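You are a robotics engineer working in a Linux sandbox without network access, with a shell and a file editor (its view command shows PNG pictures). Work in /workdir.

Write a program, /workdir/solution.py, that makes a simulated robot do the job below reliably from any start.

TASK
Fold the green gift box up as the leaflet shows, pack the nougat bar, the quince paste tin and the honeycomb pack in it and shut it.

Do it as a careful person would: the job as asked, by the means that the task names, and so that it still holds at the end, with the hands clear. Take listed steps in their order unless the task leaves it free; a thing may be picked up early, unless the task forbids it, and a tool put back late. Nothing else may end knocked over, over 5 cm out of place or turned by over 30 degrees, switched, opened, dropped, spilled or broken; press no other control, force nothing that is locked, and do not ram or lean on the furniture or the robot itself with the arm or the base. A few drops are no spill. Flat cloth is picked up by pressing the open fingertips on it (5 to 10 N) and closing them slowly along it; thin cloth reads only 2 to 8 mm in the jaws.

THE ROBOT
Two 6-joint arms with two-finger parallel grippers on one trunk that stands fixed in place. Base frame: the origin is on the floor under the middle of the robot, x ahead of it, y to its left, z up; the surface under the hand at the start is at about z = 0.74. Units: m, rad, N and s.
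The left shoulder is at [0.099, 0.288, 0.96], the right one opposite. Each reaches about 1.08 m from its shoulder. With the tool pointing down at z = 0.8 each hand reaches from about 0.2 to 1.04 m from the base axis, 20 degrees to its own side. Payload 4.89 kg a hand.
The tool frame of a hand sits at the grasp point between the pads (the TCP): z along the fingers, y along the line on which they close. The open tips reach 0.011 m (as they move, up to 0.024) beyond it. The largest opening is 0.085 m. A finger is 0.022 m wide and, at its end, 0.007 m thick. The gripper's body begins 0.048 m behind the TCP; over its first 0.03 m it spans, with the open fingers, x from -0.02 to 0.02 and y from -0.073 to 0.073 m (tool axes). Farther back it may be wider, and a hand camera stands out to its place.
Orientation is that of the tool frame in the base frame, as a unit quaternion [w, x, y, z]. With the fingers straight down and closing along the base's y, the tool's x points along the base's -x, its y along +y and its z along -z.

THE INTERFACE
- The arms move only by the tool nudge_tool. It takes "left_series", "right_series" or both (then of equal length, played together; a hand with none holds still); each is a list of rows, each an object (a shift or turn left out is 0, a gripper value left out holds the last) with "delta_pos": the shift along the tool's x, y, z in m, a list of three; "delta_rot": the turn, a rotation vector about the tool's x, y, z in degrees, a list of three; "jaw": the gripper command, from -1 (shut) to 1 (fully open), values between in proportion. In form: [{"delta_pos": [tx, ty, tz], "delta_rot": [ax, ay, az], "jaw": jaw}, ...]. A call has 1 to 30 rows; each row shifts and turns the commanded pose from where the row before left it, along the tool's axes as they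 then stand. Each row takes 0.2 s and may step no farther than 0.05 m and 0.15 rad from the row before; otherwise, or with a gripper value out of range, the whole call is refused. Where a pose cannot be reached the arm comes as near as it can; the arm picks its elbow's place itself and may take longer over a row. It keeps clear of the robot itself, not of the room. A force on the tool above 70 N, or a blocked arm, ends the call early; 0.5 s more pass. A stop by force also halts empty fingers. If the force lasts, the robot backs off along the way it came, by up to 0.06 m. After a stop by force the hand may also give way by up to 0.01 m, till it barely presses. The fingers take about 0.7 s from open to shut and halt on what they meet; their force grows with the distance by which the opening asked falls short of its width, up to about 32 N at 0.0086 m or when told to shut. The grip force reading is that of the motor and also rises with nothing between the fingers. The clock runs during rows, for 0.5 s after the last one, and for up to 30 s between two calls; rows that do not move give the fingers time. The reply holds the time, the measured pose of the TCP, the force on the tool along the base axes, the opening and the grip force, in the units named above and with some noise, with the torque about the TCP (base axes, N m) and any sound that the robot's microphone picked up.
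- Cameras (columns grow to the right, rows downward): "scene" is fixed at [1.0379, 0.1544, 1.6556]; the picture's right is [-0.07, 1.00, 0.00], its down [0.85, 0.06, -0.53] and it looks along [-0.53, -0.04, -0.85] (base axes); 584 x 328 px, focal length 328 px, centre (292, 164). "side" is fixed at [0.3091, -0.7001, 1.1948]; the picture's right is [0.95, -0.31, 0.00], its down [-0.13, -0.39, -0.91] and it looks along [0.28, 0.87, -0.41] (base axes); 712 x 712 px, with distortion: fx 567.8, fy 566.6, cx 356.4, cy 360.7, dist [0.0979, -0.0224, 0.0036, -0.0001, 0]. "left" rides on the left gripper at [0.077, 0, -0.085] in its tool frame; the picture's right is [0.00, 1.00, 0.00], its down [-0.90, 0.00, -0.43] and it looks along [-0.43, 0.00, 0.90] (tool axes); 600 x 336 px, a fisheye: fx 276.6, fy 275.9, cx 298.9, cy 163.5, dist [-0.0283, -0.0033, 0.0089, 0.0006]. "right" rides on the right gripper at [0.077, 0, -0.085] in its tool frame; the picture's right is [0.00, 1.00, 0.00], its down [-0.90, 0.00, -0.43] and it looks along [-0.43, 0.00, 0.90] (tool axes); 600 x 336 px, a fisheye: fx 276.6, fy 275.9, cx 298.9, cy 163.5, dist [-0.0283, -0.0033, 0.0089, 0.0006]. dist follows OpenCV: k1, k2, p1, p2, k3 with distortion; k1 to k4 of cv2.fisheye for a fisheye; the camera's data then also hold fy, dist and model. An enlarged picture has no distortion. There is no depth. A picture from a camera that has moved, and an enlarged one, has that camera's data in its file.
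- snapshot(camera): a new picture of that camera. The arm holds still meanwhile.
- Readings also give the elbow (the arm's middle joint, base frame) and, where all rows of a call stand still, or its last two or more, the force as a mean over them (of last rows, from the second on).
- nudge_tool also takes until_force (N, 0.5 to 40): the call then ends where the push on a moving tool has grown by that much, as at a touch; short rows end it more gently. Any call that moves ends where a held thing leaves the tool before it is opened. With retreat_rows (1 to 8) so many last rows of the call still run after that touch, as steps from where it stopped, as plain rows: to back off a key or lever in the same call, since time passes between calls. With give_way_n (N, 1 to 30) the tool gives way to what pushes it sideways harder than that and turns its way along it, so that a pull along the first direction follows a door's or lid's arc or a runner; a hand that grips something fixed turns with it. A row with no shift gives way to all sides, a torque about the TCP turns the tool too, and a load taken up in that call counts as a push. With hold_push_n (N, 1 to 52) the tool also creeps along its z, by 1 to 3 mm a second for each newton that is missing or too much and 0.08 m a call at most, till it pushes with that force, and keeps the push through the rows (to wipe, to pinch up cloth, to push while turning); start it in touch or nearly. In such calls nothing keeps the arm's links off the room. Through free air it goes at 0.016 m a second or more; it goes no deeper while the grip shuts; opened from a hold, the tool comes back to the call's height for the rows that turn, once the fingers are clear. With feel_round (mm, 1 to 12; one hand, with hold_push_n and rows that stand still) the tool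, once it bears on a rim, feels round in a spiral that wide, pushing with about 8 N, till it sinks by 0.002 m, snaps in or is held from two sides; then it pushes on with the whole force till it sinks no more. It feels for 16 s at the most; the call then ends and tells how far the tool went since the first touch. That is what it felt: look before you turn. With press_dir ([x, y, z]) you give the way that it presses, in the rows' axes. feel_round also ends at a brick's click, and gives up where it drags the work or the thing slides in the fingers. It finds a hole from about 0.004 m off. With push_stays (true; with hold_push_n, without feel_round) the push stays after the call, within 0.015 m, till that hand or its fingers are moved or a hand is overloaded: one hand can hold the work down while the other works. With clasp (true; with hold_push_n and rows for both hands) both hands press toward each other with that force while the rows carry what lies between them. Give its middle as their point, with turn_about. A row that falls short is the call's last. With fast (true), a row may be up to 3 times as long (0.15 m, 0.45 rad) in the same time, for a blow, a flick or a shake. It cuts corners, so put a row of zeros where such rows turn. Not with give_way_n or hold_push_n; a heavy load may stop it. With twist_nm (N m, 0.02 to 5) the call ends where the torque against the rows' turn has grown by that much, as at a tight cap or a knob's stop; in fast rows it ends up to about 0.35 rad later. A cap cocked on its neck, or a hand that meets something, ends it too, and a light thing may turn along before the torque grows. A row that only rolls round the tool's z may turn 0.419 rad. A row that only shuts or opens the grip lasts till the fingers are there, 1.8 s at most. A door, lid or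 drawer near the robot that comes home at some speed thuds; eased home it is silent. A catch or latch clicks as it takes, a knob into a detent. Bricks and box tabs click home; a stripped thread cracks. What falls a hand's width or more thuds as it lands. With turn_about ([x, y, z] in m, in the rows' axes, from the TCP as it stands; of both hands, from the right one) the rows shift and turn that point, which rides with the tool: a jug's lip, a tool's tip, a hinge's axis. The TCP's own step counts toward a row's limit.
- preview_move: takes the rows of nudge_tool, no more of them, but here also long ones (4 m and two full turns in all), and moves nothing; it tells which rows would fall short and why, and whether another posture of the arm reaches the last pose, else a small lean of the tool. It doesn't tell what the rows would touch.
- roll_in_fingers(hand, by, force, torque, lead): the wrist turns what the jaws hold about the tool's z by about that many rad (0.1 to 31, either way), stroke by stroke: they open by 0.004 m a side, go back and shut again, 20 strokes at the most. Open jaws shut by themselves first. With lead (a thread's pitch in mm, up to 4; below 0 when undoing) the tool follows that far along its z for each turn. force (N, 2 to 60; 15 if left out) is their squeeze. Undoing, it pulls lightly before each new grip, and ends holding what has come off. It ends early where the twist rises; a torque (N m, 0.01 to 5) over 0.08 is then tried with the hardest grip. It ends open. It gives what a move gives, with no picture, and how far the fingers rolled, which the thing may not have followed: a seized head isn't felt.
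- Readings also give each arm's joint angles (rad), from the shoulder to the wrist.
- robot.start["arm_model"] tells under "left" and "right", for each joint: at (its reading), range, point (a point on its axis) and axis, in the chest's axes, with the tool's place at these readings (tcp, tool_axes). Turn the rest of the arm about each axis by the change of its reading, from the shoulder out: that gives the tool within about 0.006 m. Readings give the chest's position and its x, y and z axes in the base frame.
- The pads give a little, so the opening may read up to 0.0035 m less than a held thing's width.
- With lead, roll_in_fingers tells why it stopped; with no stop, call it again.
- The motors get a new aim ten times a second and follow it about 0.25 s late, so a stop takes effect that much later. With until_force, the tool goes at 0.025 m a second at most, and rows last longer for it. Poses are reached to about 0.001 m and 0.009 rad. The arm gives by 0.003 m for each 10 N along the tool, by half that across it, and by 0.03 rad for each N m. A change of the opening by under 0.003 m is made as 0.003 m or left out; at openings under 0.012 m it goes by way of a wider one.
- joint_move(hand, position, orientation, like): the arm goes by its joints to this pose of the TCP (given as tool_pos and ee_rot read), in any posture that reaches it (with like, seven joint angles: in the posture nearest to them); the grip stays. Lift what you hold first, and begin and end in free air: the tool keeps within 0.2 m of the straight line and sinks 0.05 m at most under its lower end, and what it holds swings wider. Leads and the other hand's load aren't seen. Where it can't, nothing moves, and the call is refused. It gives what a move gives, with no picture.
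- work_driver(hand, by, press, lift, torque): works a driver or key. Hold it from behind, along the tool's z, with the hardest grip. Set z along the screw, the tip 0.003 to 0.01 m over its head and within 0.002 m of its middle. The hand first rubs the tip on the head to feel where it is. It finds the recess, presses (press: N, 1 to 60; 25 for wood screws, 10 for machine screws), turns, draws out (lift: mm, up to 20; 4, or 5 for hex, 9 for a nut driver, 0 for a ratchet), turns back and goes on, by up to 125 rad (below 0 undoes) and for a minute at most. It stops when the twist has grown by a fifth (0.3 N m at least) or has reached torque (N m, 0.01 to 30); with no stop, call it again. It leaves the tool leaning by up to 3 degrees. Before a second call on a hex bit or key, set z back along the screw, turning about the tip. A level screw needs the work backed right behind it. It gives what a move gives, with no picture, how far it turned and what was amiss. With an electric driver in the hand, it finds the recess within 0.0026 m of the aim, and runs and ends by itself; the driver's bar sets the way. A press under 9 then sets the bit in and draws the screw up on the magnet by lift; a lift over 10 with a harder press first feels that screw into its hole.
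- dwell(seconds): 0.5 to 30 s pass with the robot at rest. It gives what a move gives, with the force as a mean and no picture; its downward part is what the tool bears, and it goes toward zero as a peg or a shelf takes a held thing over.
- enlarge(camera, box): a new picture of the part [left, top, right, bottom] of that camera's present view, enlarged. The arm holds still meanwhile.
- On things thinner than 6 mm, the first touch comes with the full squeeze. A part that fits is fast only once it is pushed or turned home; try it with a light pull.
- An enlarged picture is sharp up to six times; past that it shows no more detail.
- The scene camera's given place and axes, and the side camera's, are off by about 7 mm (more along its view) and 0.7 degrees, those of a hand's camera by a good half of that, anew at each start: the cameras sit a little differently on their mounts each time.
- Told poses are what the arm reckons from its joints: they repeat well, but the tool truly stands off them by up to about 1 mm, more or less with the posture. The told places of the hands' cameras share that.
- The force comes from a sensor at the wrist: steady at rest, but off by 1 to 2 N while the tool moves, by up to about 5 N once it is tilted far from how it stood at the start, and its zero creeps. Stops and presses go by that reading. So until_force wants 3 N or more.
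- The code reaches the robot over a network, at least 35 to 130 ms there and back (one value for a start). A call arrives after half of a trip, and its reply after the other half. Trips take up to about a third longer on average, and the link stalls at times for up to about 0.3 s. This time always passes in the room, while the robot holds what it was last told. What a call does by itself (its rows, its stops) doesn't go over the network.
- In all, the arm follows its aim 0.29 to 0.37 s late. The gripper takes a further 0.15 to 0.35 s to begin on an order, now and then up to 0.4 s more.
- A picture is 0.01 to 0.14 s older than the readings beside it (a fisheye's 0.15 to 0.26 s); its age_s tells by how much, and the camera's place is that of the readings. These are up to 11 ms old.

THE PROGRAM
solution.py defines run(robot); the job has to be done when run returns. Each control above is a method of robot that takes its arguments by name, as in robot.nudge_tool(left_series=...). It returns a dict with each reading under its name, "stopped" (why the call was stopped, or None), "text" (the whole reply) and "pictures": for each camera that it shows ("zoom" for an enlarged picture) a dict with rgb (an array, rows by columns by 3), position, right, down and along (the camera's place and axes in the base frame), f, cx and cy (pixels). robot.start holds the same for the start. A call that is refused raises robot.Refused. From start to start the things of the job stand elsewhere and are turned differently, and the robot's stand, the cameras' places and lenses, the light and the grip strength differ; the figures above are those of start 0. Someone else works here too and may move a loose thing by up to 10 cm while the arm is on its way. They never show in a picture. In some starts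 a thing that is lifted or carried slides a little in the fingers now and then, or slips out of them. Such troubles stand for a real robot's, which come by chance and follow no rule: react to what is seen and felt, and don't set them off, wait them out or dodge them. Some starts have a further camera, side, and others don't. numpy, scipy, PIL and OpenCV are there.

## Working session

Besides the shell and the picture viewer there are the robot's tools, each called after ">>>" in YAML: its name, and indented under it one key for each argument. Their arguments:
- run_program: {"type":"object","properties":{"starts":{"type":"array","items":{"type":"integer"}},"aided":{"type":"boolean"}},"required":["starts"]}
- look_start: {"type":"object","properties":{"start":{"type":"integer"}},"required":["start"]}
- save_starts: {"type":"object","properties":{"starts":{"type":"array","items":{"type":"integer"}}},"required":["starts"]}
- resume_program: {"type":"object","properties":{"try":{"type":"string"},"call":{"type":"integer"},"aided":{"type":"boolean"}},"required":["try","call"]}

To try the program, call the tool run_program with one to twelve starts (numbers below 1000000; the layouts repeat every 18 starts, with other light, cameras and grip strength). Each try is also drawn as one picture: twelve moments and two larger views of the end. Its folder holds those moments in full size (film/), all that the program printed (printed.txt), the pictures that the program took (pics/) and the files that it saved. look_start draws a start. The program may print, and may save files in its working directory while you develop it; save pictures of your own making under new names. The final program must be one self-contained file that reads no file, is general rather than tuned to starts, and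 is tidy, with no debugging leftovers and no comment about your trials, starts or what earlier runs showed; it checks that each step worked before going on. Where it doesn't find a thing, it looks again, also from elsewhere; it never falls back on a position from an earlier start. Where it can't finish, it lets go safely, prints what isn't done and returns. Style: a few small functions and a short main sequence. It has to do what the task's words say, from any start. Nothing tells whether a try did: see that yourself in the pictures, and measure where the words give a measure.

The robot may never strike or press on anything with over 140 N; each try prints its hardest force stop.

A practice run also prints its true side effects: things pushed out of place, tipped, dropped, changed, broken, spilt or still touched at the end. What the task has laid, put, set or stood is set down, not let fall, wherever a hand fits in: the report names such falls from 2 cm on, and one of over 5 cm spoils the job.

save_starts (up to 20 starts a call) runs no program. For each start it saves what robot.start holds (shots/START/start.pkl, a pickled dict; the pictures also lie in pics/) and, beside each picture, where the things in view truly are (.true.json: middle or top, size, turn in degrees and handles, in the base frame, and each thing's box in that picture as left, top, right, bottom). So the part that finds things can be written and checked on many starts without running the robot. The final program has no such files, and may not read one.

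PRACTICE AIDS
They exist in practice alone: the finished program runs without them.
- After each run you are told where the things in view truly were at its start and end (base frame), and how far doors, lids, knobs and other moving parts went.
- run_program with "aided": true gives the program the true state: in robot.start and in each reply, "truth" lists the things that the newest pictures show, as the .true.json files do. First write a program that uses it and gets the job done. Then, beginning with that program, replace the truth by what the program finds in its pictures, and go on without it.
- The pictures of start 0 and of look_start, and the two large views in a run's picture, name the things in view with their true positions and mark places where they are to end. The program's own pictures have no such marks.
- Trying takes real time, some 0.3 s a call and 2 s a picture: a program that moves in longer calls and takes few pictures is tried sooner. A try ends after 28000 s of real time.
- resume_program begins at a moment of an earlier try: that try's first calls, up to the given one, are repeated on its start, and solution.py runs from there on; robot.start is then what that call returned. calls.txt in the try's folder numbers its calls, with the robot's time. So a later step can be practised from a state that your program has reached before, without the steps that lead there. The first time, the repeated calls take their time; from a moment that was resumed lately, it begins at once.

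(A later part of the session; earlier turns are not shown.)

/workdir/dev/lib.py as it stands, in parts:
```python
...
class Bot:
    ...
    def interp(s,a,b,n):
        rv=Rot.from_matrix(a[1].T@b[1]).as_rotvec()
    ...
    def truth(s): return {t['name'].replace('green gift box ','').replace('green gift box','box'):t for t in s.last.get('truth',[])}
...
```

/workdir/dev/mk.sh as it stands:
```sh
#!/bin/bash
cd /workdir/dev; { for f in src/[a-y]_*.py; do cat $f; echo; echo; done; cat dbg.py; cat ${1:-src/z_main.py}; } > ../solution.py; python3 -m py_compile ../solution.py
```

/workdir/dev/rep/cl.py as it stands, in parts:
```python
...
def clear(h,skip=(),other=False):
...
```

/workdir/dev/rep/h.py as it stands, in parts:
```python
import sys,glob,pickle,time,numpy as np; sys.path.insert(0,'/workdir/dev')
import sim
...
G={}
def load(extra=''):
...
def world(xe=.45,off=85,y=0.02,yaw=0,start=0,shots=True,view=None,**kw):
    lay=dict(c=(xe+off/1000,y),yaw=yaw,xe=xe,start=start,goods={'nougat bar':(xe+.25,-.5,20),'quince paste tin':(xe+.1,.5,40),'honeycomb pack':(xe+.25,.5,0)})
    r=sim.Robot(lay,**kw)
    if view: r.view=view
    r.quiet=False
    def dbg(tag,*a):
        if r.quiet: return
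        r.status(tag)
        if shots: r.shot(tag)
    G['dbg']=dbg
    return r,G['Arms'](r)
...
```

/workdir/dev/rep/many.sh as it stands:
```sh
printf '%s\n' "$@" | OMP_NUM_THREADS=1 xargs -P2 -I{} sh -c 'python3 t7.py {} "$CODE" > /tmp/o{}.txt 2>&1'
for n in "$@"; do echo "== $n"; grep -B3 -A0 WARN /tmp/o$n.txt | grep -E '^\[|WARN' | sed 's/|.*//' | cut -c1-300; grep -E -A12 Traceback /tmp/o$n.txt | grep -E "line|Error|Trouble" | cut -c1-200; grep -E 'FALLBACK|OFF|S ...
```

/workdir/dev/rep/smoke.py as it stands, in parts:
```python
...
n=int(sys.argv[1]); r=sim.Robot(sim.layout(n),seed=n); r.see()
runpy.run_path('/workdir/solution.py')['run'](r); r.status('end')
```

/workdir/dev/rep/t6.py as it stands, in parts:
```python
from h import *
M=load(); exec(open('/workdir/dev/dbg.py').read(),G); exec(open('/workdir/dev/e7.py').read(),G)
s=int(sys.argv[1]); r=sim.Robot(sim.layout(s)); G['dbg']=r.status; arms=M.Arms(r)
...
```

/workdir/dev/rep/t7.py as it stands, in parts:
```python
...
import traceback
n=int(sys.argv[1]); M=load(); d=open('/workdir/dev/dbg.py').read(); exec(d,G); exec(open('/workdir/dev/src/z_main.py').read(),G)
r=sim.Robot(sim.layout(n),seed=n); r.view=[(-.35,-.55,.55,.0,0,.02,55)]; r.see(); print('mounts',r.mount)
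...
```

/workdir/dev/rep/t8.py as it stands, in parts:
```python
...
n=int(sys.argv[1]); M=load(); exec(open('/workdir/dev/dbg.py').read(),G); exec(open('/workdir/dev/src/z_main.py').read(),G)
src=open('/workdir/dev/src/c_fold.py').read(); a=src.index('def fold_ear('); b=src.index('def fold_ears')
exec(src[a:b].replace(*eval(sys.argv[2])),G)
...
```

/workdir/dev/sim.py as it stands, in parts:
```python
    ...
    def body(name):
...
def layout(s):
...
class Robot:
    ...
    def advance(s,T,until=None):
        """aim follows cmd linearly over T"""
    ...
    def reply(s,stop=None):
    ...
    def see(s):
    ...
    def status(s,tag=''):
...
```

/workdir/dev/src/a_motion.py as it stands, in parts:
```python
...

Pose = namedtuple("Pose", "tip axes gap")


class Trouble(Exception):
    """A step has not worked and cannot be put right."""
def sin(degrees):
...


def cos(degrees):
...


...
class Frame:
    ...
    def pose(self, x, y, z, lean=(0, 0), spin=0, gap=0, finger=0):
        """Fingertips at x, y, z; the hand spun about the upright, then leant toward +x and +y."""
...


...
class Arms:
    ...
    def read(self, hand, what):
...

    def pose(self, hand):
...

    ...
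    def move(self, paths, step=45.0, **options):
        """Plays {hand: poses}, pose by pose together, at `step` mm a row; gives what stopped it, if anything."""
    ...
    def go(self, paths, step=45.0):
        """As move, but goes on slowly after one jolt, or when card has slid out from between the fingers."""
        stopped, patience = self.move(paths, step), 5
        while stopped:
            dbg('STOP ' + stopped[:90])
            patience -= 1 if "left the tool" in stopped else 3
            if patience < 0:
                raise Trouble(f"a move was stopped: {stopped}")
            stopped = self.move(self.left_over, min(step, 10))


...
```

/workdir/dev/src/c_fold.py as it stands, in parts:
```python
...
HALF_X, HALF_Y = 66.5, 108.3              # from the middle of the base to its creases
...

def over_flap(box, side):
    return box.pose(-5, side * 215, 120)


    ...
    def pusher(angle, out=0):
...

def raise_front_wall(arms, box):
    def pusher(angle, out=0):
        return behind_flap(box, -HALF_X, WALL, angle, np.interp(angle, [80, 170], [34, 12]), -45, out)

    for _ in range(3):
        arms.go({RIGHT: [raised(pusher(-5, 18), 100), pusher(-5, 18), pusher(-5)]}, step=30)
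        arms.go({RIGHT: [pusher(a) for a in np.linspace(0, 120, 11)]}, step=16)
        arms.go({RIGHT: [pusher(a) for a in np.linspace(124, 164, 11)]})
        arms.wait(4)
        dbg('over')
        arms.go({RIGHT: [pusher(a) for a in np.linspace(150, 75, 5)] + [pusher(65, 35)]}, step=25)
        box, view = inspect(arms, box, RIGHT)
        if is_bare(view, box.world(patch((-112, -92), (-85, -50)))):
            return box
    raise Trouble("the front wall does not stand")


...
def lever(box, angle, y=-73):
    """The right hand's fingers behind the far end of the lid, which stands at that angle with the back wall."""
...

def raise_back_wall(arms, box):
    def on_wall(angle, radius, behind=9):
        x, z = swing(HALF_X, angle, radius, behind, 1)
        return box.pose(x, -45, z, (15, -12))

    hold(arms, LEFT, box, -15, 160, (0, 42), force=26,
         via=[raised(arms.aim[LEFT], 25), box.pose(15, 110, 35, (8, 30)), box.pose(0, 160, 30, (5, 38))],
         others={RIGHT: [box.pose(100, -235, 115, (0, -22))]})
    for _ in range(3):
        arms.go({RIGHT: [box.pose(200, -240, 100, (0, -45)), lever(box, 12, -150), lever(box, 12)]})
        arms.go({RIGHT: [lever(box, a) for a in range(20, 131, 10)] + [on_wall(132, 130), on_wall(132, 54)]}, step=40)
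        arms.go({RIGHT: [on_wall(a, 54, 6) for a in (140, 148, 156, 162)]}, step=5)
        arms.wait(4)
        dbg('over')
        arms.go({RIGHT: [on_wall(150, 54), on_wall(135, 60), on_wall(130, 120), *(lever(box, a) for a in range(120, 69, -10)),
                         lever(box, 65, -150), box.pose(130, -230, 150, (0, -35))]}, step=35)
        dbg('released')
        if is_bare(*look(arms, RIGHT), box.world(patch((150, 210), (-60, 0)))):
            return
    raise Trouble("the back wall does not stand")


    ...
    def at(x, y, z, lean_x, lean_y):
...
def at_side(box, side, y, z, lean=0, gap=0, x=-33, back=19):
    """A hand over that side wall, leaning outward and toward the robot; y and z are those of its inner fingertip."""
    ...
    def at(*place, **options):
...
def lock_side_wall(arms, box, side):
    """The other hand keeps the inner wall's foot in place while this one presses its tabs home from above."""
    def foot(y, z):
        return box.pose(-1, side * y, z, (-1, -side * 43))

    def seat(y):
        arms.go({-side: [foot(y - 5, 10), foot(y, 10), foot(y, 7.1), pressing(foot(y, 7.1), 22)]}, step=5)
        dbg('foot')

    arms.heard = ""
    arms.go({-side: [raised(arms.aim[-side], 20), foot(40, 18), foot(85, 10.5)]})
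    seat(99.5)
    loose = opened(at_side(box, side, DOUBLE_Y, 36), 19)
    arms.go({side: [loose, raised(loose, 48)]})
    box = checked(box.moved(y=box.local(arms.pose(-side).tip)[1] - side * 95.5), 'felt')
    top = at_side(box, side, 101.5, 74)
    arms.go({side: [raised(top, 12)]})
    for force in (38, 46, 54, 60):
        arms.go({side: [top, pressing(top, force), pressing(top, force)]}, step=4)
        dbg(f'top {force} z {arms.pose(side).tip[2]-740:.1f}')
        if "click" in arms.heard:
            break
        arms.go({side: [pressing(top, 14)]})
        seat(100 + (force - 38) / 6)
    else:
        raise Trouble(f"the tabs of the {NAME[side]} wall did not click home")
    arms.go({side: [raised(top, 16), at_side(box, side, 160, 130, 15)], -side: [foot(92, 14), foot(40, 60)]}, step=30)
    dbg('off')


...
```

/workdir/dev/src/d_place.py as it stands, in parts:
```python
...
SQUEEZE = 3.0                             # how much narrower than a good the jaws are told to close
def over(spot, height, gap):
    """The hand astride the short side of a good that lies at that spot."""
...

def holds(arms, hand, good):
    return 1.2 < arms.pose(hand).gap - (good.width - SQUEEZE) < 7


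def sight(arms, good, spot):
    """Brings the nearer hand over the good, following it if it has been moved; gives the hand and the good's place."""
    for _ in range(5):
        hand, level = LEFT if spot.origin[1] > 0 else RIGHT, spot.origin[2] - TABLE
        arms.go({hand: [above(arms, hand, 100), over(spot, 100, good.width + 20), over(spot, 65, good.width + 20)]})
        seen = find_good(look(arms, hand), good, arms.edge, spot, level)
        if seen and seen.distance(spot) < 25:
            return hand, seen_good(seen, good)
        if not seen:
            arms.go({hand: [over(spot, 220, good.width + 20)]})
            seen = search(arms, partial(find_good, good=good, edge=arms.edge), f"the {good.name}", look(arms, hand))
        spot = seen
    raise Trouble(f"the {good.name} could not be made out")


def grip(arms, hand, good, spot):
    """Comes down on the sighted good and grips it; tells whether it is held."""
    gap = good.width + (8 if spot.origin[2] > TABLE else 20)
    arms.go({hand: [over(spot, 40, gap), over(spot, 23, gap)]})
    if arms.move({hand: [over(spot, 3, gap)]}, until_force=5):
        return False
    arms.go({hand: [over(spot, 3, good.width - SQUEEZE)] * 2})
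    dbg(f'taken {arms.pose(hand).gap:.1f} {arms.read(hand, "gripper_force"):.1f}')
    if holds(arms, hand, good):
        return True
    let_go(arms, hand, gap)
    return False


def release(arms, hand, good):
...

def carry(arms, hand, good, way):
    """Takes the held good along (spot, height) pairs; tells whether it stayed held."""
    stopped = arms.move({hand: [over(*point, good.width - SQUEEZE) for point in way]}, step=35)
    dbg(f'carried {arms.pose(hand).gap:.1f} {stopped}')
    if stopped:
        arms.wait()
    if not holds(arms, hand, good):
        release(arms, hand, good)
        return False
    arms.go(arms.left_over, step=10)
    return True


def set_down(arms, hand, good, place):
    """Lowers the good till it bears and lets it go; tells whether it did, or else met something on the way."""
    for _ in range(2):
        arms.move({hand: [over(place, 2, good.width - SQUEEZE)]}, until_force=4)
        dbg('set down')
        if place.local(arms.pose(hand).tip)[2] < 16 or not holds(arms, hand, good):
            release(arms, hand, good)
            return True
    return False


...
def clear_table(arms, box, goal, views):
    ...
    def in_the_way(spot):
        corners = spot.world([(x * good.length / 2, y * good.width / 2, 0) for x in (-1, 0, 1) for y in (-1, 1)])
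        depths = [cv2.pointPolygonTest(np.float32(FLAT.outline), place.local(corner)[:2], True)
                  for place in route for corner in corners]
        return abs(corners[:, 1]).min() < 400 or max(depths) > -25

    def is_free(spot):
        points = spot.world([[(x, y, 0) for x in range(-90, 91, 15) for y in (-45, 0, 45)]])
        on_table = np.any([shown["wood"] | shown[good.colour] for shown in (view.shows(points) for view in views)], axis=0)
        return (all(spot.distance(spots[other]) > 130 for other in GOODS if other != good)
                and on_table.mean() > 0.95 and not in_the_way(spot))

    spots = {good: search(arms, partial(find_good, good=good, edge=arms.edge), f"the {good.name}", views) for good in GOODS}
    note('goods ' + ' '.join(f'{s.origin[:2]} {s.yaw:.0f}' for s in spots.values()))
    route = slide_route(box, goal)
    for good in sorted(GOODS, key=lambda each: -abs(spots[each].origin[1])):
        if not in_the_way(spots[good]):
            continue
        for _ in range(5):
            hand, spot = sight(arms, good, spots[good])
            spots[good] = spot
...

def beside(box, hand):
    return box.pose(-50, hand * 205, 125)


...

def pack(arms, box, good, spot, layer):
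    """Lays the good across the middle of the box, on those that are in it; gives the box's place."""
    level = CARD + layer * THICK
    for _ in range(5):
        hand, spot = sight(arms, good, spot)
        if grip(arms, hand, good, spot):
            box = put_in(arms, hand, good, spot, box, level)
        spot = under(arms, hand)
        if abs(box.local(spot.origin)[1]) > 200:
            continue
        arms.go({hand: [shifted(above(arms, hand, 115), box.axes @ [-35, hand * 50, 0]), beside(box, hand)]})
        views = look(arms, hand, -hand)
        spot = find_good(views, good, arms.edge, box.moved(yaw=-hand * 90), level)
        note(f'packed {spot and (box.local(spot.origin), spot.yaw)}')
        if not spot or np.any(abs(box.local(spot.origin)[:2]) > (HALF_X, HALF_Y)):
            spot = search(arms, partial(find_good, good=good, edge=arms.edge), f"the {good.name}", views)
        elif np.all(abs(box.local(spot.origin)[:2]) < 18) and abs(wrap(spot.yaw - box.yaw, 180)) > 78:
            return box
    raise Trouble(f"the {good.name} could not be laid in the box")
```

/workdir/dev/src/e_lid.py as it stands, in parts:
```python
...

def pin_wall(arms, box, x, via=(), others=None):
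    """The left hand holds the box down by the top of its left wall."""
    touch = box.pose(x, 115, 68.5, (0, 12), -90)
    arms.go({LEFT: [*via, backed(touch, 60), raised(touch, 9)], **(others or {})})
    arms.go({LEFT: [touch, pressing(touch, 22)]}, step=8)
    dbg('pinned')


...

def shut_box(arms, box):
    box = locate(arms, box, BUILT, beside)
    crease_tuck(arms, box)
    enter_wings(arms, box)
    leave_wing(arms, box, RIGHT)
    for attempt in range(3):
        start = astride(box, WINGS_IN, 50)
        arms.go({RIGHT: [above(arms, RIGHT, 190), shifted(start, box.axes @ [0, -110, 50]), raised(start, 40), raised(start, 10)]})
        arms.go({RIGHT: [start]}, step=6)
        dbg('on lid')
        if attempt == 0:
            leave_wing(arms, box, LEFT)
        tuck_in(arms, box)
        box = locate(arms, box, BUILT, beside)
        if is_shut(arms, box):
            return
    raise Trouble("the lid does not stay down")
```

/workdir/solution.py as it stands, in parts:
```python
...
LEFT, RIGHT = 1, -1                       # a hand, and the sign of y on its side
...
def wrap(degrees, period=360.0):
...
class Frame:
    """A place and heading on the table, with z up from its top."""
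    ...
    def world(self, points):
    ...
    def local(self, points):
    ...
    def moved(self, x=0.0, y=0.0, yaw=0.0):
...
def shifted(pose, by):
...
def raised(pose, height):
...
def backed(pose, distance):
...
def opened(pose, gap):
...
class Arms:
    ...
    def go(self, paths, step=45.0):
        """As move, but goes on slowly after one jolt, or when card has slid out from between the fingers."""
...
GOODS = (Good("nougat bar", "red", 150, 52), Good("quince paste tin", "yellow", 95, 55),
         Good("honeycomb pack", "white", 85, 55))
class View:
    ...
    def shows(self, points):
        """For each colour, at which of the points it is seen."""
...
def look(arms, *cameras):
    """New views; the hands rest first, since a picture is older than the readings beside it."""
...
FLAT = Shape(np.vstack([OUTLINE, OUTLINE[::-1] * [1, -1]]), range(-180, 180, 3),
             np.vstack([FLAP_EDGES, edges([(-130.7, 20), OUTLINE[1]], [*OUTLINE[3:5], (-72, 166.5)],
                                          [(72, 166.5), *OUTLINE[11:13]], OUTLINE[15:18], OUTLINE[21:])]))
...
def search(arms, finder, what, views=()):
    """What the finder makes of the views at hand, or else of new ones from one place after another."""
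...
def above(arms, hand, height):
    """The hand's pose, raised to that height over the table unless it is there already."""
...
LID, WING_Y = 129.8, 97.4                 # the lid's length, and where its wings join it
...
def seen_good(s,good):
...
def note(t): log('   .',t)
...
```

```bash
cd /workdir; grep -h -B1 -A2 "carried.*False" runs/015*/printed.txt | sed 's/|.*|//' | cut -c1-200 | head -6; python3 - <<'E'
p='dev/src/d_place.py'; s=open(p).read()
a=s.index('def carry('); b=s.index('def set_down(')
s=s[:a]+'''def carry(arms, hand, good, way):
    """Takes the held good along (spot, height) pairs; tells whether it stayed held."""
    stopped = arms.move({hand: [over(*point, good.width - SQUEEZE) for point in way]}, step=35)
    dbg(f'carried {arms.pose(hand).gap:.1f} {stopped}')
    if stopped and SLIPPED not in stopped:
        raise Trouble(f"carrying the {good.name} was stopped: {stopped}")
    if stopped or not holds(arms, hand, good):
        release(arms, hand, good)
        return False
    return True


'''+s[b:]
s=s.replace("[2] < 16 or not holds","[2] < 20 or not holds")
open(p,'w').write(s)
p='dev/src/a_motion.py'; s=open(p).read()
s=s.replace('''1 if "left the tool" in stopped else 3''','''1 if SLIPPED in stopped else 3''')
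s=s.replace('''
Pose = namedtuple''','''SLIPPED = "left the tool"                 # in the reason for a stop

Pose = namedtuple''')
open(p,'w').write(s)
E
sh dev/mk.sh; cd dev/rep; cat > t9.py <<'E'
from h import *
import traceback, mujoco
n=int(sys.argv[1]); case=sys.argv[2]; M=load(); exec(open('/workdir/dev/dbg.py').read(),G); exec(open('/workdir/dev/src/z_main.py').read(),G)
r=sim.Robot(sim.layout(n),seed=n); r.view=[(-.35,-.55,.55,.0,0,.02,55)]; r.see()
def tele(name,d=None,to=None,yaw=0):
    a=r.m.jnt_qposadr[r.m.body(name).jntadr[0]]; q=r.d.qpos
    q[a:a+3]=q[a:a+3]+np.array(d)/1000 if d is not None else to
    z=np.array([np.cos(np.radians(yaw)/2),0,0,np.sin(np.radians(yaw)/2)]); o=np.zeros(4); mujoco.mju_mulQuat(o,z,q[a+3:a+7].copy()); q[a+3:a+7]=o
    r.advance(.4); G['ARMS'][0].reply=r.reply(); print('   INJECT',name)
cnt={}; packing=[0]
def dbg(tag,*a):
    k=tag.split()[0]
    if k=='off': cnt.clear(); packing[0]+=1
    cnt[k]=c=cnt.get(k,0)+1
    if packing[0]==2 and k in('taken','carried','set','shut','STOP') or k=='ear' and case=='E': r.status(tag)
    box=r.d.body('box').xpos
    if case=='E' and k=='ear' and c==3 and packing[0]==0: tele('box',(18,40,0),yaw=4)
    if packing[0]<2: return
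    if case=='A' and k=='carried' and c==2: tele('box',(55,25,0),yaw=5)
    if case=='B':
        if k=='carried' and c==1: tele('nougat bar',(10,5,-25),yaw=20)
        if k=='carried' and c==5: tele('quince paste tin',to=box+[.015,.03,.031],yaw=25)
    if case=='C':
        if k=='carried' and c==2: tele('nougat bar',to=box+[-.03,-.22,.009],yaw=10)
        if k=='set' and c==2: tele('honeycomb pack',(60,70,0),yaw=40)
G['dbg']=dbg; G['note']=lambda t:print('   .',t) if t.startswith('packed') else None; G['log']=lambda *a:None
try: G['run'](r)
except BaseException: traceback.print_exc()
r.status('end'); print([ (t['name'],t['centre'],t['yaw']) for t in r.truth()[:4]])
E
printf '0 A\n11 B\n13 C\n2 E\n' | OMP_NUM_THREADS=1 xargs -P2 -L1 sh -c 'python3 t9.py $0 $1 > /tmp/i$1.txt 2>&1'; for c in A B C E; do echo == $c; grep -v "near:\|touch:" /tmp/i$c.txt | sed 's/|.*|/|/; s/| box.*//' | cut -c1-260 | tr '\n' ';' | tr -s ' '; echo; done
```

```text
[58s] taken 55.2 5.3  [0.668, -0.049, 0.741] 243.0 0 L [ 0.1  0.1 -0.3] R [-0.3 -0.9  0.2]
[60s] carried 50.8 False  [0.668, -0.049, 0.741] 243.0 0 L [-0.3  0.3  0.4] R [ 0.1 -0.6  0. ] stopped in row 6 (left hand): the held thing left the tool; the commanded pose is now the measured one
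   . fit 233/245 [155.9  77.1]
   . locate at [668.7 -48.5] -116.8 error [-0.8  0.4] 0.2 
== A
[259s] taken 52.2 0.0 ;[261s] carried 52.2 None ;[265s] carried 52.2 None ; INJECT box;[267s] set down ;[268s] set down ;[271s] carried 52.2 None ;[275s] set down ;[282s] taken 52.2 0.0 ;[283s] carried 52.2 None ;[294s] carried 52.2 None ;[298s] set down ; . packed (array([-4.3, 5. , 3. ]), np.float64(95.07960510253906));[311s] taken 55.2 0.0 ;[314s] carried 55.2 None ;[318s] carried 55.2 None ;[321s] set down ; . packed (array([-4.3, 3.1, 21. ]), np.float64(-84.64418029785156));[333s] taken 55.2 0.0 ;[335s] carried 55.2 None ;[339s] carried 55.2 None ;[341s] set down ; . packed (array([-0.7, -2.1, 39. ]), np.float64(-84.80557250976562));[404s] shut ;The box is folded, packed and shut.;[408s] end ;[('green gift box', [0.6743, 0.0196, 0.7415], np.float64(-84.6)), ('nougat bar', [0.6708, 0.0231, 0.752], np.float64(-85.8)), ('quince paste tin', [0.6709, 0.0265, 0.77], np.float64(94.6)), ('honeycomb pack', [0.6718, 0.0268, 0.788], np.float64(94.6))];
== B
[263s] taken 52.2 0.0 ;[266s] carried 52.2 None ; INJECT nougat bar;[274s] taken 52.2 0.0 ;[275s] carried 52.2 None ;[279s] carried 52.2 None ;[283s] set down ; . packed (array([-4.2, 3.9, 3. ]), np.float64(87.1375949382782));[295s] taken 55.2 0.0 ;[298s] carried 55.2 None ;[302s] carried 55.2 None ; INJECT quince paste tin; . packed (array([13.2, 33.1, 21. ]), np.float64(-67.28559112548828)); . packed (array([24.3, 36.4, 21. ]), np.float64(-71.2413558959961)); . packed (array([30. , 37.8, 21. ]), np.float64(-73.1416015625)); . packed (array([33.1, 38.8, 21. ]), np.float64(-74.05460357666016));[339s] taken 55.2 0.0 ;[340s] carried 55.2 None ;[342s] carried 55.2 None ;[346s] set down ; . packed (array([-4.4, 2. , 21. ]), np.float64(-102.52880859375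));[358s] taken 55.2 0.0 ;[360s] carried 55.2 None ;[365s] carried 55.2 None ;[367s] set down ; . packed (array([-0.8, -2.4, 39. ]), np.float64(-102.26477336883545));[429s] shut ;The box is folded, packed and shut.;[434s] end ;[('green gift box', [0.631, -0.0004, 0.7415], np.float64(-101.1)), ('nougat bar', [0.6239, 0.0042, 0.752], np.float64(79.7)), ('quince paste tin', [0.6299, 0.0068, 0.77], np.float64(79.0)), ('honeycomb pack', [0.6317, 0.008, 0.788], np.float64(-101.9))];
== C
[277s] taken 52.2 0.0 ;[279s] carried 52.2 None ;[283s] carried 52.2 None ; INJECT nougat bar; . packed None;[296s] taken 52.2 0.0 ;[300s] carried 52.2 None ;[304s] carried 52.2 None ;[308s] set down ; . packed (array([-4. , 4.3, 3. ]), np.float64(86.98721265792847));[320s] taken 55.2 0.0 ;[322s] carried 55.2 None ;[327s] carried 55.2 None ;[330s] set down ; INJECT honeycomb pack; . packed (array([-4.4, 2.8, 21. ]), np.float64(-92.20259809494016));[347s] taken 55.2 0.0 ;[350s] carried 55.2 None ;[354s] carried 55.2 None ;[356s] set down ; . packed (array([-0.4, -2.3, 39. ]), np.float64(-92.04540824890137));[419s] shut ;The box is folded, packed and shut.;[423s] end ;[('green gift box', [0.6434, -0.0086, 0.7415], np.float64(-92.4)), ('nougat bar', [0.641, -0.0042, 0.752], np.float64(-93.5)), ('quince paste tin', [0.6413, -0.0017, 0.77], np.float64(-92.9)), ('honeycomb pack', [0.6422, -0.0006, 0.788], np.float64(-93.1))];
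== E
[140s] ear ;[151s] ear ;[170s] ear ; INJECT box;[181s] ear ;[200s] ear ;[211s] ear ;[317s] taken 52.2 0.0 ;[319s] carried 52.2 None ;[323s] carried 52.2 None ;[327s] set down ; . packed (array([-4.3, 5. , 3. ]), np.float64(90.00000000000001));[339s] taken 55.2 0.0 ;[342s] carried 55.2 None ;[346s] carried 55.2 None ;[349s] set down ; . packed (array([-4.9, 2.7, 21. ]), np.float64(-90.0));[361s] taken 55.2 0.0 ;[363s] carried 55.2 None ;[367s] carried 55.2 None ;[370s] set down ; . packed (array([-0.3, -1.8, 39. ]), np.float64(-90.0));[432s] shut ;The box is folded, packed and shut.;[437s] end ;[('green gift box', [0.6168, -0.0054, 0.7415], np.float64(-89.7)), ('nougat bar', [0.6142, -0.0019, 0.752], np.float64(-89.6)), ('quince paste tin', [0.615, 0.0004, 0.77], np.float64(-90.0)), ('honeycomb pack', [0.6163, 0.0014, 0.788], np.float64(-90.0))];
```

```bash
cd /workdir; for s in 0 4 7 6 10 13 1; do echo "== $s"; grep -E "\] (foot|top|off)|felt" runs/018_start$s/printed.txt | sed -E 's/(FW|BW|[LR][FB]E|lid|[LR]OW)=-?[0-9]+ ?//g; s/\| \[[^]]*\] -?[0-9.]+ [0-9]+//; s/^\[[0-9]+s\] //; s/felt at.*error/felt/' | tr -s ' ' | awk 'NR>=3 && NR<=5 || NR>=8' | cut -c1-125; done
```

```text
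== 0
 . felt [-2.4 -0.9] 0.8 
top 38 z 70.9 | RIW=94 RWT=86 L [-0.8 3.2 13.7] R [-7. 0.8 23.7] heard: click, click
off | RIW=94 RWT=86 L [-0.8 -1.2 -1.7] R [ 0.9 0.6 -1.5]
 . felt [-1.9 -0.4] -1.2 
top 38 z 71.5 | LIW=86 LWT=94 RIW=94 L [-8.6 1. 28. ] R [ 0.3 -1.5 8.6] heard: click, click
off | LIW=86 LWT=93 RIW=94 RWT=86 L [0.3 0.5 0. ] R [-0.9 2.5 -1.7]
== 4
 . felt [-2.3 0.2] 0.2 
top 38 z 70.8 | RIW=86 RWT=94 L [-0.8 5.2 12.1] R [-8.3 1.3 25.3] heard: click, click
off | RIW=86 RWT=93 L [-1.1 0.6 0. ] R [0. 0.2 0.2]
 . felt [-1.7 0. ] -0.6 
top 38 z 71.5 | LIW=92 LWT=88 RIW=86 L [-7.8 -0.7 23.3] R [ 0.8 -5.2 11.3] heard: click, click
off | LIW=92 LWT=88 RIW=86 RWT=93 L [ 0. -0.2 -1.4] R [ 0.9 -0.7 -0.6]
== 7
 . felt [-1.4 -0.3] 0.6 
top 38 z 71.2 | RIW=86 RWT=95 L [0.7 2.4 9.5] R [-10. 1.4 26.7] heard: click, click
off | RIW=86 RWT=94 L [-0.5 -1.7 -1.1] R [-0.2 0.7 -0.1]
 . felt [-3.4 1. ] 0.0 
top 38 z 70.3 | LIW=97 LWT=83 RIW=86 L [-6.3 -5.7 21.3] R [-0.7 -4. 13.1] heard: click, click
off | LIW=97 LWT=82 RIW=86 RWT=94 L [-0.5 -1.1 -1.6] R [-0.4 0.3 0.2]
== 6
 . felt [-3.1 0.5] 0.6 
top 38 z 70.7 | RIW=99 RWT=80 L [ 0.9 2.3 10. ] R [-5.8 3.7 21.5] heard: click, click
off | RIW=99 RWT=80 L [-0.5 -1.9 -1. ] R [0. 1. 0.4]
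 . felt [-3.7 -0.4] -0.8 
top 38 z 73.1 | LIW=110 LWT=69 RIW=99 L [-8.4 1.4 25.4] R [ 2.9 -2.9 7.8]
foot | LIW=109 LWT=71 RIW=99 L [-0.6 0.3 7.5] R [-1. -7.4 10. ]
top 46 z 65.2 | LIW=94 LWT=86 RIW=99 L [-4.6 -6.3 14.8] R [ 0.9 -2.3 9.6] heard: click, click
off | LIW=94 LWT=85 RIW=99 RWT=80 L [-0.9 -1.6 -0.7] R [ 1.4 0.2 -0.4]
== 10
 . felt [-1.7 -0.7] 0.2 
top 38 z 71.5 | RIW=99 RWT=81 L [-2.5 4.1 13.6] R [-7.5 -0.8 24.2] heard: click, click
off | RIW=99 RWT=80 L [-2.1 -0.5 1. ] R [-1. 1.1 -0.4]
 . felt [-3.8 -0.4] -0.7 
top 38 z 70.4 | LIW=98 LWT=82 RIW=99 L [-4.9 -3. 21.4] R [ 1.6 -1.4 7.2] heard: click, click
off | LIW=98 LWT=81 RIW=99 RWT=80 L [ 0.4 0.3 -0.3] R [-0.6 2.3 -1.7]
== 13
 . felt [-1.4 -1.2] 0.9 
top 38 z 72.7 | RIW=99 RWT=81 L [-0.4 5.5 9.3] R [-7.7 0.8 26. ] heard: click, click
off | RIW=99 RWT=80 L [-0.7 1.3 -1.1] R [ 0.7 0.5 -0.7]
 . felt [-0.9 0.8] 0.4 
top 38 z 72.0 | LIW=98 LWT=82 RIW=99 L [-8.4 -0.3 23.5] R [ 1.7 -4.4 13.8] heard: click, click
off | LIW=99 LWT=81 RIW=99 RWT=80 L [-0.3 0.6 -0.6] R [0.8 0.3 1.6]
== 1
 . felt [-2.2 -1.1] 0.2 
top 38 z 71.8 | RIW=92 RWT=88 L [ 2.2 4.9 13.3] R [-8.5 1.8 25.6] heard: click, click
off | RIW=92 RWT=87 L [ 0.6 -1. 0.7] R [-0.5 2.7 -1.8]
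 . felt [-1.4 0.7] -0.8 
top 38 z 72.3 | LIW=100 LWT=80 RIW=92 L [-10.9 0.9 26.3] R [-0.2 -1.9 10.6] heard: click, click
off | LIW=100 LWT=79 RIW=92 RWT=87 L [-1. -0.6 -0.6] R [ 0.3 3.7 -2.4]
```

```bash
cd /workdir; cp -r dev/src dev/src_018; python3 - <<'E'
def edit(p,*pairs):
    s=open(p).read()
    for a,b in pairs:
        assert s.count(a)==1,(p,a)
        s=s.replace(a,b)
    open(p,'w').write(s)
edit('dev/src/c_fold.py',
('''    arms.go({side: [raised(top, 16), at_side(box, side, 160, 130, 15)], -side: [foot(92, 14), foot(40, 60)]}, step=30)
''','''    arms.go({-side: [foot(92, 14), foot(40, 60)]}, step=30)
    dbg('foot gone')
    arms.go({side: [raised(top, 16), at_side(box, side, 160, 130, 15)]}, step=30)
'''))
edit('dev/src/d_place.py',
('''def holds(''','''def rim(good, spot):
    """The corners of a good that lies at that spot, and the middles of its long sides."""
    return spot.world([(x * good.length / 2, y * good.width / 2, 0) for x in (-1, 0, 1) for y in (-1, 1)])


def holds('''),
('''        arms.go({hand: [above(arms, hand, 100), over(spot, 100, good.width + 20), over(spot, 65, good.width + 20)]})
''','''        arms.go({hand: [above(arms, hand, 100), over(spot, 100, gap), over(spot, 70, gap)]})
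'''),
('''    for _ in range(5):
        hand, level = LEFT''','''    gap = good.width + 20
    for _ in range(5):
        hand, level = LEFT'''),
('over(spot, 220, good.width + 20)','over(spot, 220, gap)'),
('''            seen = search(arms, partial(find_good, good=good, edge=arms.edge), f"the {good.name}", look(arms, hand))''','''            seen = seek(arms, good, look(arms, hand))'''),
('''            spot = search(arms, partial(find_good, good=good, edge=arms.edge), f"the {good.name}", views)''','''            spot = seek(arms, good, views)'''),
('''    spots = {good: search(arms, partial(find_good, good=good, edge=arms.edge), f"the {good.name}", views) for good in GOODS}''','''    spots = {good: seek(arms, good, views) for good in GOODS}'''),
('''def sight(''','''def seek(arms, good, views):
    return search(arms, partial(find_good, good=good, edge=arms.edge), f"the {good.name}", views)


def sight('''),
('''    arms.go({hand: [over(spot, 40, gap), over(spot, 23, gap)]})
''','''    arms.go({hand: [over(spot, 70, gap)] * 2})
'''),
('''        corners = spot.world([(x * good.length / 2, y * good.width / 2, 0) for x in (-1, 0, 1) for y in (-1, 1)])
        depths = [cv2.pointPolygonTest(np.float32(FLAT.outline), place.local(corner)[:2], True)
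                  for place in route for corner in corners]
        return abs(corners[:, 1]).min() < 400 or max(depths) > -25
''','''        depths = [cv2.pointPolygonTest(np.float32(FLAT.outline), place.local(point)[:2], True)
                  for place in route for point in rim(good, spot)]
        return abs(rim(good, spot)[:, 1]).min() < 400 or max(depths) > -25
'''),
('''        on_table = np.any([shown["wood"] | shown[good.colour] for shown in (view.shows(points) for view in views)], axis=0)
''','''        shown = [view.shows(points) for view in views]
        on_table = np.any([each["wood"] | each[good.colour] for each in shown], axis=0)
'''),
('''        if not spot or np.any(abs(box.local(spot.origin)[:2]) > (HALF_X, HALF_Y)):''','''        if not spot or not within(box, spot.origin, HALF_X, HALF_Y):'''),
('''        elif np.all(abs(box.local(spot.origin)[:2]) < 18) and abs(wrap(spot.yaw - box.yaw, 180)) > 78:''','''        elif within(box, spot.origin, 20, 35) and within(box, rim(good, spot), HALF_X - 10, WING_Y - 6):'''),
('''def pack(''','''def within(box, points, x, y):
    return np.all(abs(box.local(points)[..., :2]) < (x, y))


def pack('''),
)
E
cat > dev/final.py <<'E'
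import re
HEAD='''"""Folds the green gift box, packs the nougat bar, the quince paste tin and the honeycomb pack in it and shuts it.

Lengths are in mm and angles in degrees. In the box's frame the origin is the middle of its base, x runs from the
front wall to the lid and y to the left. The sizes of the box and of the goods are known; their places are seen.
"""
'''
TITLES={'a_motion':None,'b_sight':'Seeing','c_fold':'Folding','d_place':'Sliding and packing','e_lid':'Shutting the lid','z_main':'The job'}
parts=[]
for n,t in TITLES.items():
    s=open(f'/workdir/dev/src/{n}.py').read().strip('\n')
    s='\n'.join(l for l in s.split('\n') if not re.match(r'\s*(dbg|note|begin|peek)\(|.*: dbg\(',l))
    s=re.sub(r"checked\((.*), '\w+'\)",r'\1',s); s=s.replace('seen_good(seen, good)','seen')
    if t: s=f'# ---- {t} ----\n\n'+('\n' if s.startswith('def') else '')+s
    parts.append(s)
open('/workdir/solution.py','w').write(HEAD+'\n\n\n'.join(parts)+'\n')
E
python3 dev/final.py; python3 -m py_compile solution.py; wc -l solution.py; awk 'length>120 {print FILENAME": "FNR": "$0}' solution.py | cut -c13-; python3 -m pyflakes solution.py 2>&1 | head
```

```text
1081 solution.py
 517:     x, z = edge - 14 * np.array([-cos(slope), sin(slope)]) - np.interp(angle, [40, 70], [10, 7]) * np.array([cos(lean), sin(lean)])
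 580:         arms.go({RIGHT: [on_wall(150, 54), on_wall(135, 60), on_wall(130, 120), *(lever(box, a) for a in range(120, 69, -10)),
 669:     arms.go({side: [at(*place, 62) for place in ((180, 81, 46), (155, 94, 45), (130, 102, 43), (102, 105, 41), (72, 103, 40))]}, step=14)
 671:     arms.go({side: [at(61, 92, 31, 58), at(57, 77, 20, 54), at(65, 55, 8, 43.5), at(80, 40, 0, 28), opened(pinch, 20), opened(pinch, 13)]}, step=4.5)
 849:     turns = [Frame(*goal.origin + [95 * abs(sin(yaw)), 0, 0], yaw) for yaw in np.linspace(start, 0, 2 + int(abs(start) / 4))]
 904:     way = [(box.moved(-45, hand * 225, -hand * 90), 92), (box.moved(-25, hand * 60, -hand * 90), 92), (place, 92 - level)]
 966:     pin_wall(arms, box, -15, others={RIGHT: [box.pose(-20, -190, 240, spin=45, gap=50), box.pose(50, -110, 290, spin=80, gap=70)]})
 974:     arms.go({RIGHT: [loose, shifted(loose, box.axes @ [0, -150, 0])], LEFT: [raised(arms.aim[LEFT], 20), box.pose(-15, 200, 170, (0, 25), -90)]})
 1022:     arms.go({RIGHT: [pusher(88, 10), pusher(88, 90)], LEFT: [raised(arms.aim[LEFT], 15), raised(arms.aim[LEFT], 90)]}, step=20)
 1040:         arms.go({RIGHT: [above(arms, RIGHT, 190), shifted(start, box.axes @ [0, -110, 50]), raised(start, 40), raised(start, 10)]})
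python3.13: No module named pyflakes
```

```bash
cd /workdir; python3 - <<'E'
def edit(p,*pairs):
    s=open(p).read()
    for a,b in pairs:
        assert s.count(a)==1,(p,a)
        s=s.replace(a,b)
    open(p,'w').write(s)
edit('dev/src/c_fold.py',
('''    x, z = edge - 14 * np.array([-cos(slope), sin(slope)]) - np.interp(angle, [40, 70], [10, 7]) * np.array([cos(lean), sin(lean)])
''','''    clearance = np.interp(angle, [40, 70], [10, 7])
    x, z = edge - 14 * np.array([-cos(slope), sin(slope)]) - clearance * np.array([cos(lean), sin(lean)])
'''),
('''        arms.go({RIGHT: [on_wall(150, 54), on_wall(135, 60), on_wall(130, 120), *(lever(box, a) for a in range(120, 69, -10)),
                         lever(box, 65, -150), box.pose(130, -230, 150, (0, -35))]}, step=35)
''','''        arms.go({RIGHT: [on_wall(150, 54), on_wall(135, 60), on_wall(130, 120),
                         *(lever(box, a) for a in range(120, 69, -10)),
                         lever(box, 65, -150), box.pose(130, -230, 150, (0, -35))]}, step=35)
'''),
('''    arms.go({side: [at(*place, 62) for place in ((180, 81, 46), (155, 94, 45), (130, 102, 43), (102, 105, 41), (72, 103, 40))]}, step=14)
''','''    upright = ((180, 81, 46), (155, 94, 45), (130, 102, 43), (102, 105, 41), (72, 103, 40))
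    arms.go({side: [at(*place, 62) for place in upright]}, step=14)
'''),
('''    arms.go({side: [at(61, 92, 31, 58), at(57, 77, 20, 54), at(65, 55, 8, 43.5), at(80, 40, 0, 28), opened(pinch, 20), opened(pinch, 13)]}, step=4.5)
''','''    roll = [at(61, 92, 31, 58), at(57, 77, 20, 54), at(65, 55, 8, 43.5), at(80, 40, 0, 28)]
    arms.go({side: [*roll, opened(pinch, 20), opened(pinch, 13)]}, step=4.5)
'''),
('''def over_flap(box, side):
''','''def over_flap(box, side):
    """The lookout over that side's flat flap."""
'''),
('''def raise_front_wall(arms, box):
''','''def raise_front_wall(arms, box):
    """Folds the front wall far past upright, so that it springs back to stand; gives the box's place."""
'''),
('''def raise_back_wall(arms, box):
''','''def raise_back_wall(arms, box):
    """Levers the back wall up by the lid and presses it far past upright, so that it springs back to stand."""
'''),
)
edit('dev/src/d_place.py',
('''    turns = [Frame(*goal.origin + [95 * abs(sin(yaw)), 0, 0], yaw) for yaw in np.linspace(start, 0, 2 + int(abs(start) / 4))]
''','''    yaws = np.linspace(start, 0, 2 + int(abs(start) / 4))
    turns = [Frame(*goal.origin + [95 * abs(sin(yaw)), 0, 0], yaw) for yaw in yaws]
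'''),
('''    way = [(box.moved(-45, hand * 225, -hand * 90), 92), (box.moved(-25, hand * 60, -hand * 90), 92), (place, 92 - level)]
''','''    way = [(box.moved(x, hand * y, -hand * 90), 92) for x, y in ((-45, 225), (-25, 60))] + [(place, 92 - level)]
'''),
('''def beside(box, hand):
''','''def beside(box, hand):
    """The lookout from which a hand sees the folded box."""
'''),
)
edit('dev/src/e_lid.py',
('''    pin_wall(arms, box, -15, others={RIGHT: [box.pose(-20, -190, 240, spin=45, gap=50), box.pose(50, -110, 290, spin=80, gap=70)]})
''','''    way_up = [box.pose(-20, -190, 240, spin=45, gap=50), box.pose(50, -110, 290, spin=80, gap=70)]
    pin_wall(arms, box, -15, others={RIGHT: way_up})
'''),
('''    arms.go({RIGHT: [loose, shifted(loose, box.axes @ [0, -150, 0])], LEFT: [raised(arms.aim[LEFT], 20), box.pose(-15, 200, 170, (0, 25), -90)]})
''','''    arms.go({RIGHT: [loose, shifted(loose, box.axes @ [0, -150, 0])],
             LEFT: [raised(arms.aim[LEFT], 20), box.pose(-15, 200, 170, (0, 25), -90)]})
'''),
('''    arms.go({RIGHT: [pusher(88, 10), pusher(88, 90)], LEFT: [raised(arms.aim[LEFT], 15), raised(arms.aim[LEFT], 90)]}, step=20)
''','''    arms.go({RIGHT: [pusher(88, 10), pusher(88, 90)], LEFT: [raised(arms.aim[LEFT], h) for h in (15, 90)]}, step=20)
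'''),
('''        arms.go({RIGHT: [above(arms, RIGHT, 190), shifted(start, box.axes @ [0, -110, 50]), raised(start, 40), raised(start, 10)]})
''','''        aside = shifted(start, box.axes @ [0, -110, 50])
        arms.go({RIGHT: [above(arms, RIGHT, 190), aside, raised(start, 40), raised(start, 10)]})
'''),
('''def pin_wall(arms, box, x, via=(), others=None):''','''def pin_wall(arms, box, x, others=None):'''),
('''[*via, backed(touch, 60), raised(touch, 9)]''','''[backed(touch, 60), raised(touch, 9)]'''),
('''def shut_box(arms, box):
''','''def shut_box(arms, box):
    """Creases the tuck flap, puts the wings and then the flap inside the walls, and presses the lid down."""
'''),
)
E
python3 dev/final.py; python3 -m py_compile solution.py; awk 'length>120 {print FNR": "$0}' solution.py; python3 - <<'E'
import ast,re
s=open('/workdir/solution.py').read(); t=ast.parse(s)
names=[n.name for n in ast.walk(t) if isinstance(n,(ast.FunctionDef,ast.ClassDef))]+[n.id for n in ast.walk(t) if isinstance(n,ast.Name) and isinstance(n.ctx,ast.Store)]
print('unused',sorted({n for n in names if len(re.findall(r'\b'+n+r'\b',s))<2}))
E
grep -n "dbg\|note(\|checked\|truth" solution.py; sh dev/mk.sh; cd dev/rep; printf '0 A\n11 B\n' | OMP_NUM_THREADS=1 xargs -P2 -L1 sh -c 'python3 t9.py $0 $1 > /tmp/i$1.txt 2>&1'; for c in A B; do grep "packed\|Stopped\|Error" /tmp/i$c.txt | cut -c1-100; done; sh many.sh 4 12
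```

```text
unused []
   . packed (array([-4.3,  5.2,  3. ]), np.float64(95.47737121582031))
   . packed (array([-4.3,  2.8, 21. ]), np.float64(-84.80557250976562))
   . packed (array([-0.6, -2.2, 39. ]), np.float64(-85.36454010009766))
The box is folded, packed and shut.
   . packed (array([-4.3,  4.2,  3. ]), np.float64(87.70938992500305))
   . packed (array([13.6, 33.1, 21. ]), np.float64(-67.2490234375))
   . packed (array([22.3, 35. , 21. ]), np.float64(-70.01689910888672))
   . packed (array([26.8, 35.7, 21. ]), np.float64(-70.97439575195312))
   . packed (array([-4.5,  1.5, 21. ]), np.float64(-99.4623212814331))
   . packed (array([-0.8, -2.2, 39. ]), np.float64(-99.2461128234863))
The box is folded, packed and shut.
== 4
The box is folded, packed and shut.
[394s] end | FW=88 BW=88 lid=92 TF=88  LLW=89  RLW=89 | box [0.619, -0.0047, 0.7415] -0.1 0.0 
== 12
The box is folded, packed and shut.
[410s] end | FW=88 BW=88 lid=92 TF=87  LLW=89  RLW=89 | box [0.6276, -0.0094, 0.7415] -0.4 0.0 
```

```bash
cd /workdir; python3 dev/final.py; python3 -m py_compile solution.py; cp solution.py dev/final_020.py; grep -c "dbg\|note(\|checked\|truth" solution.py
```

```text
0
```

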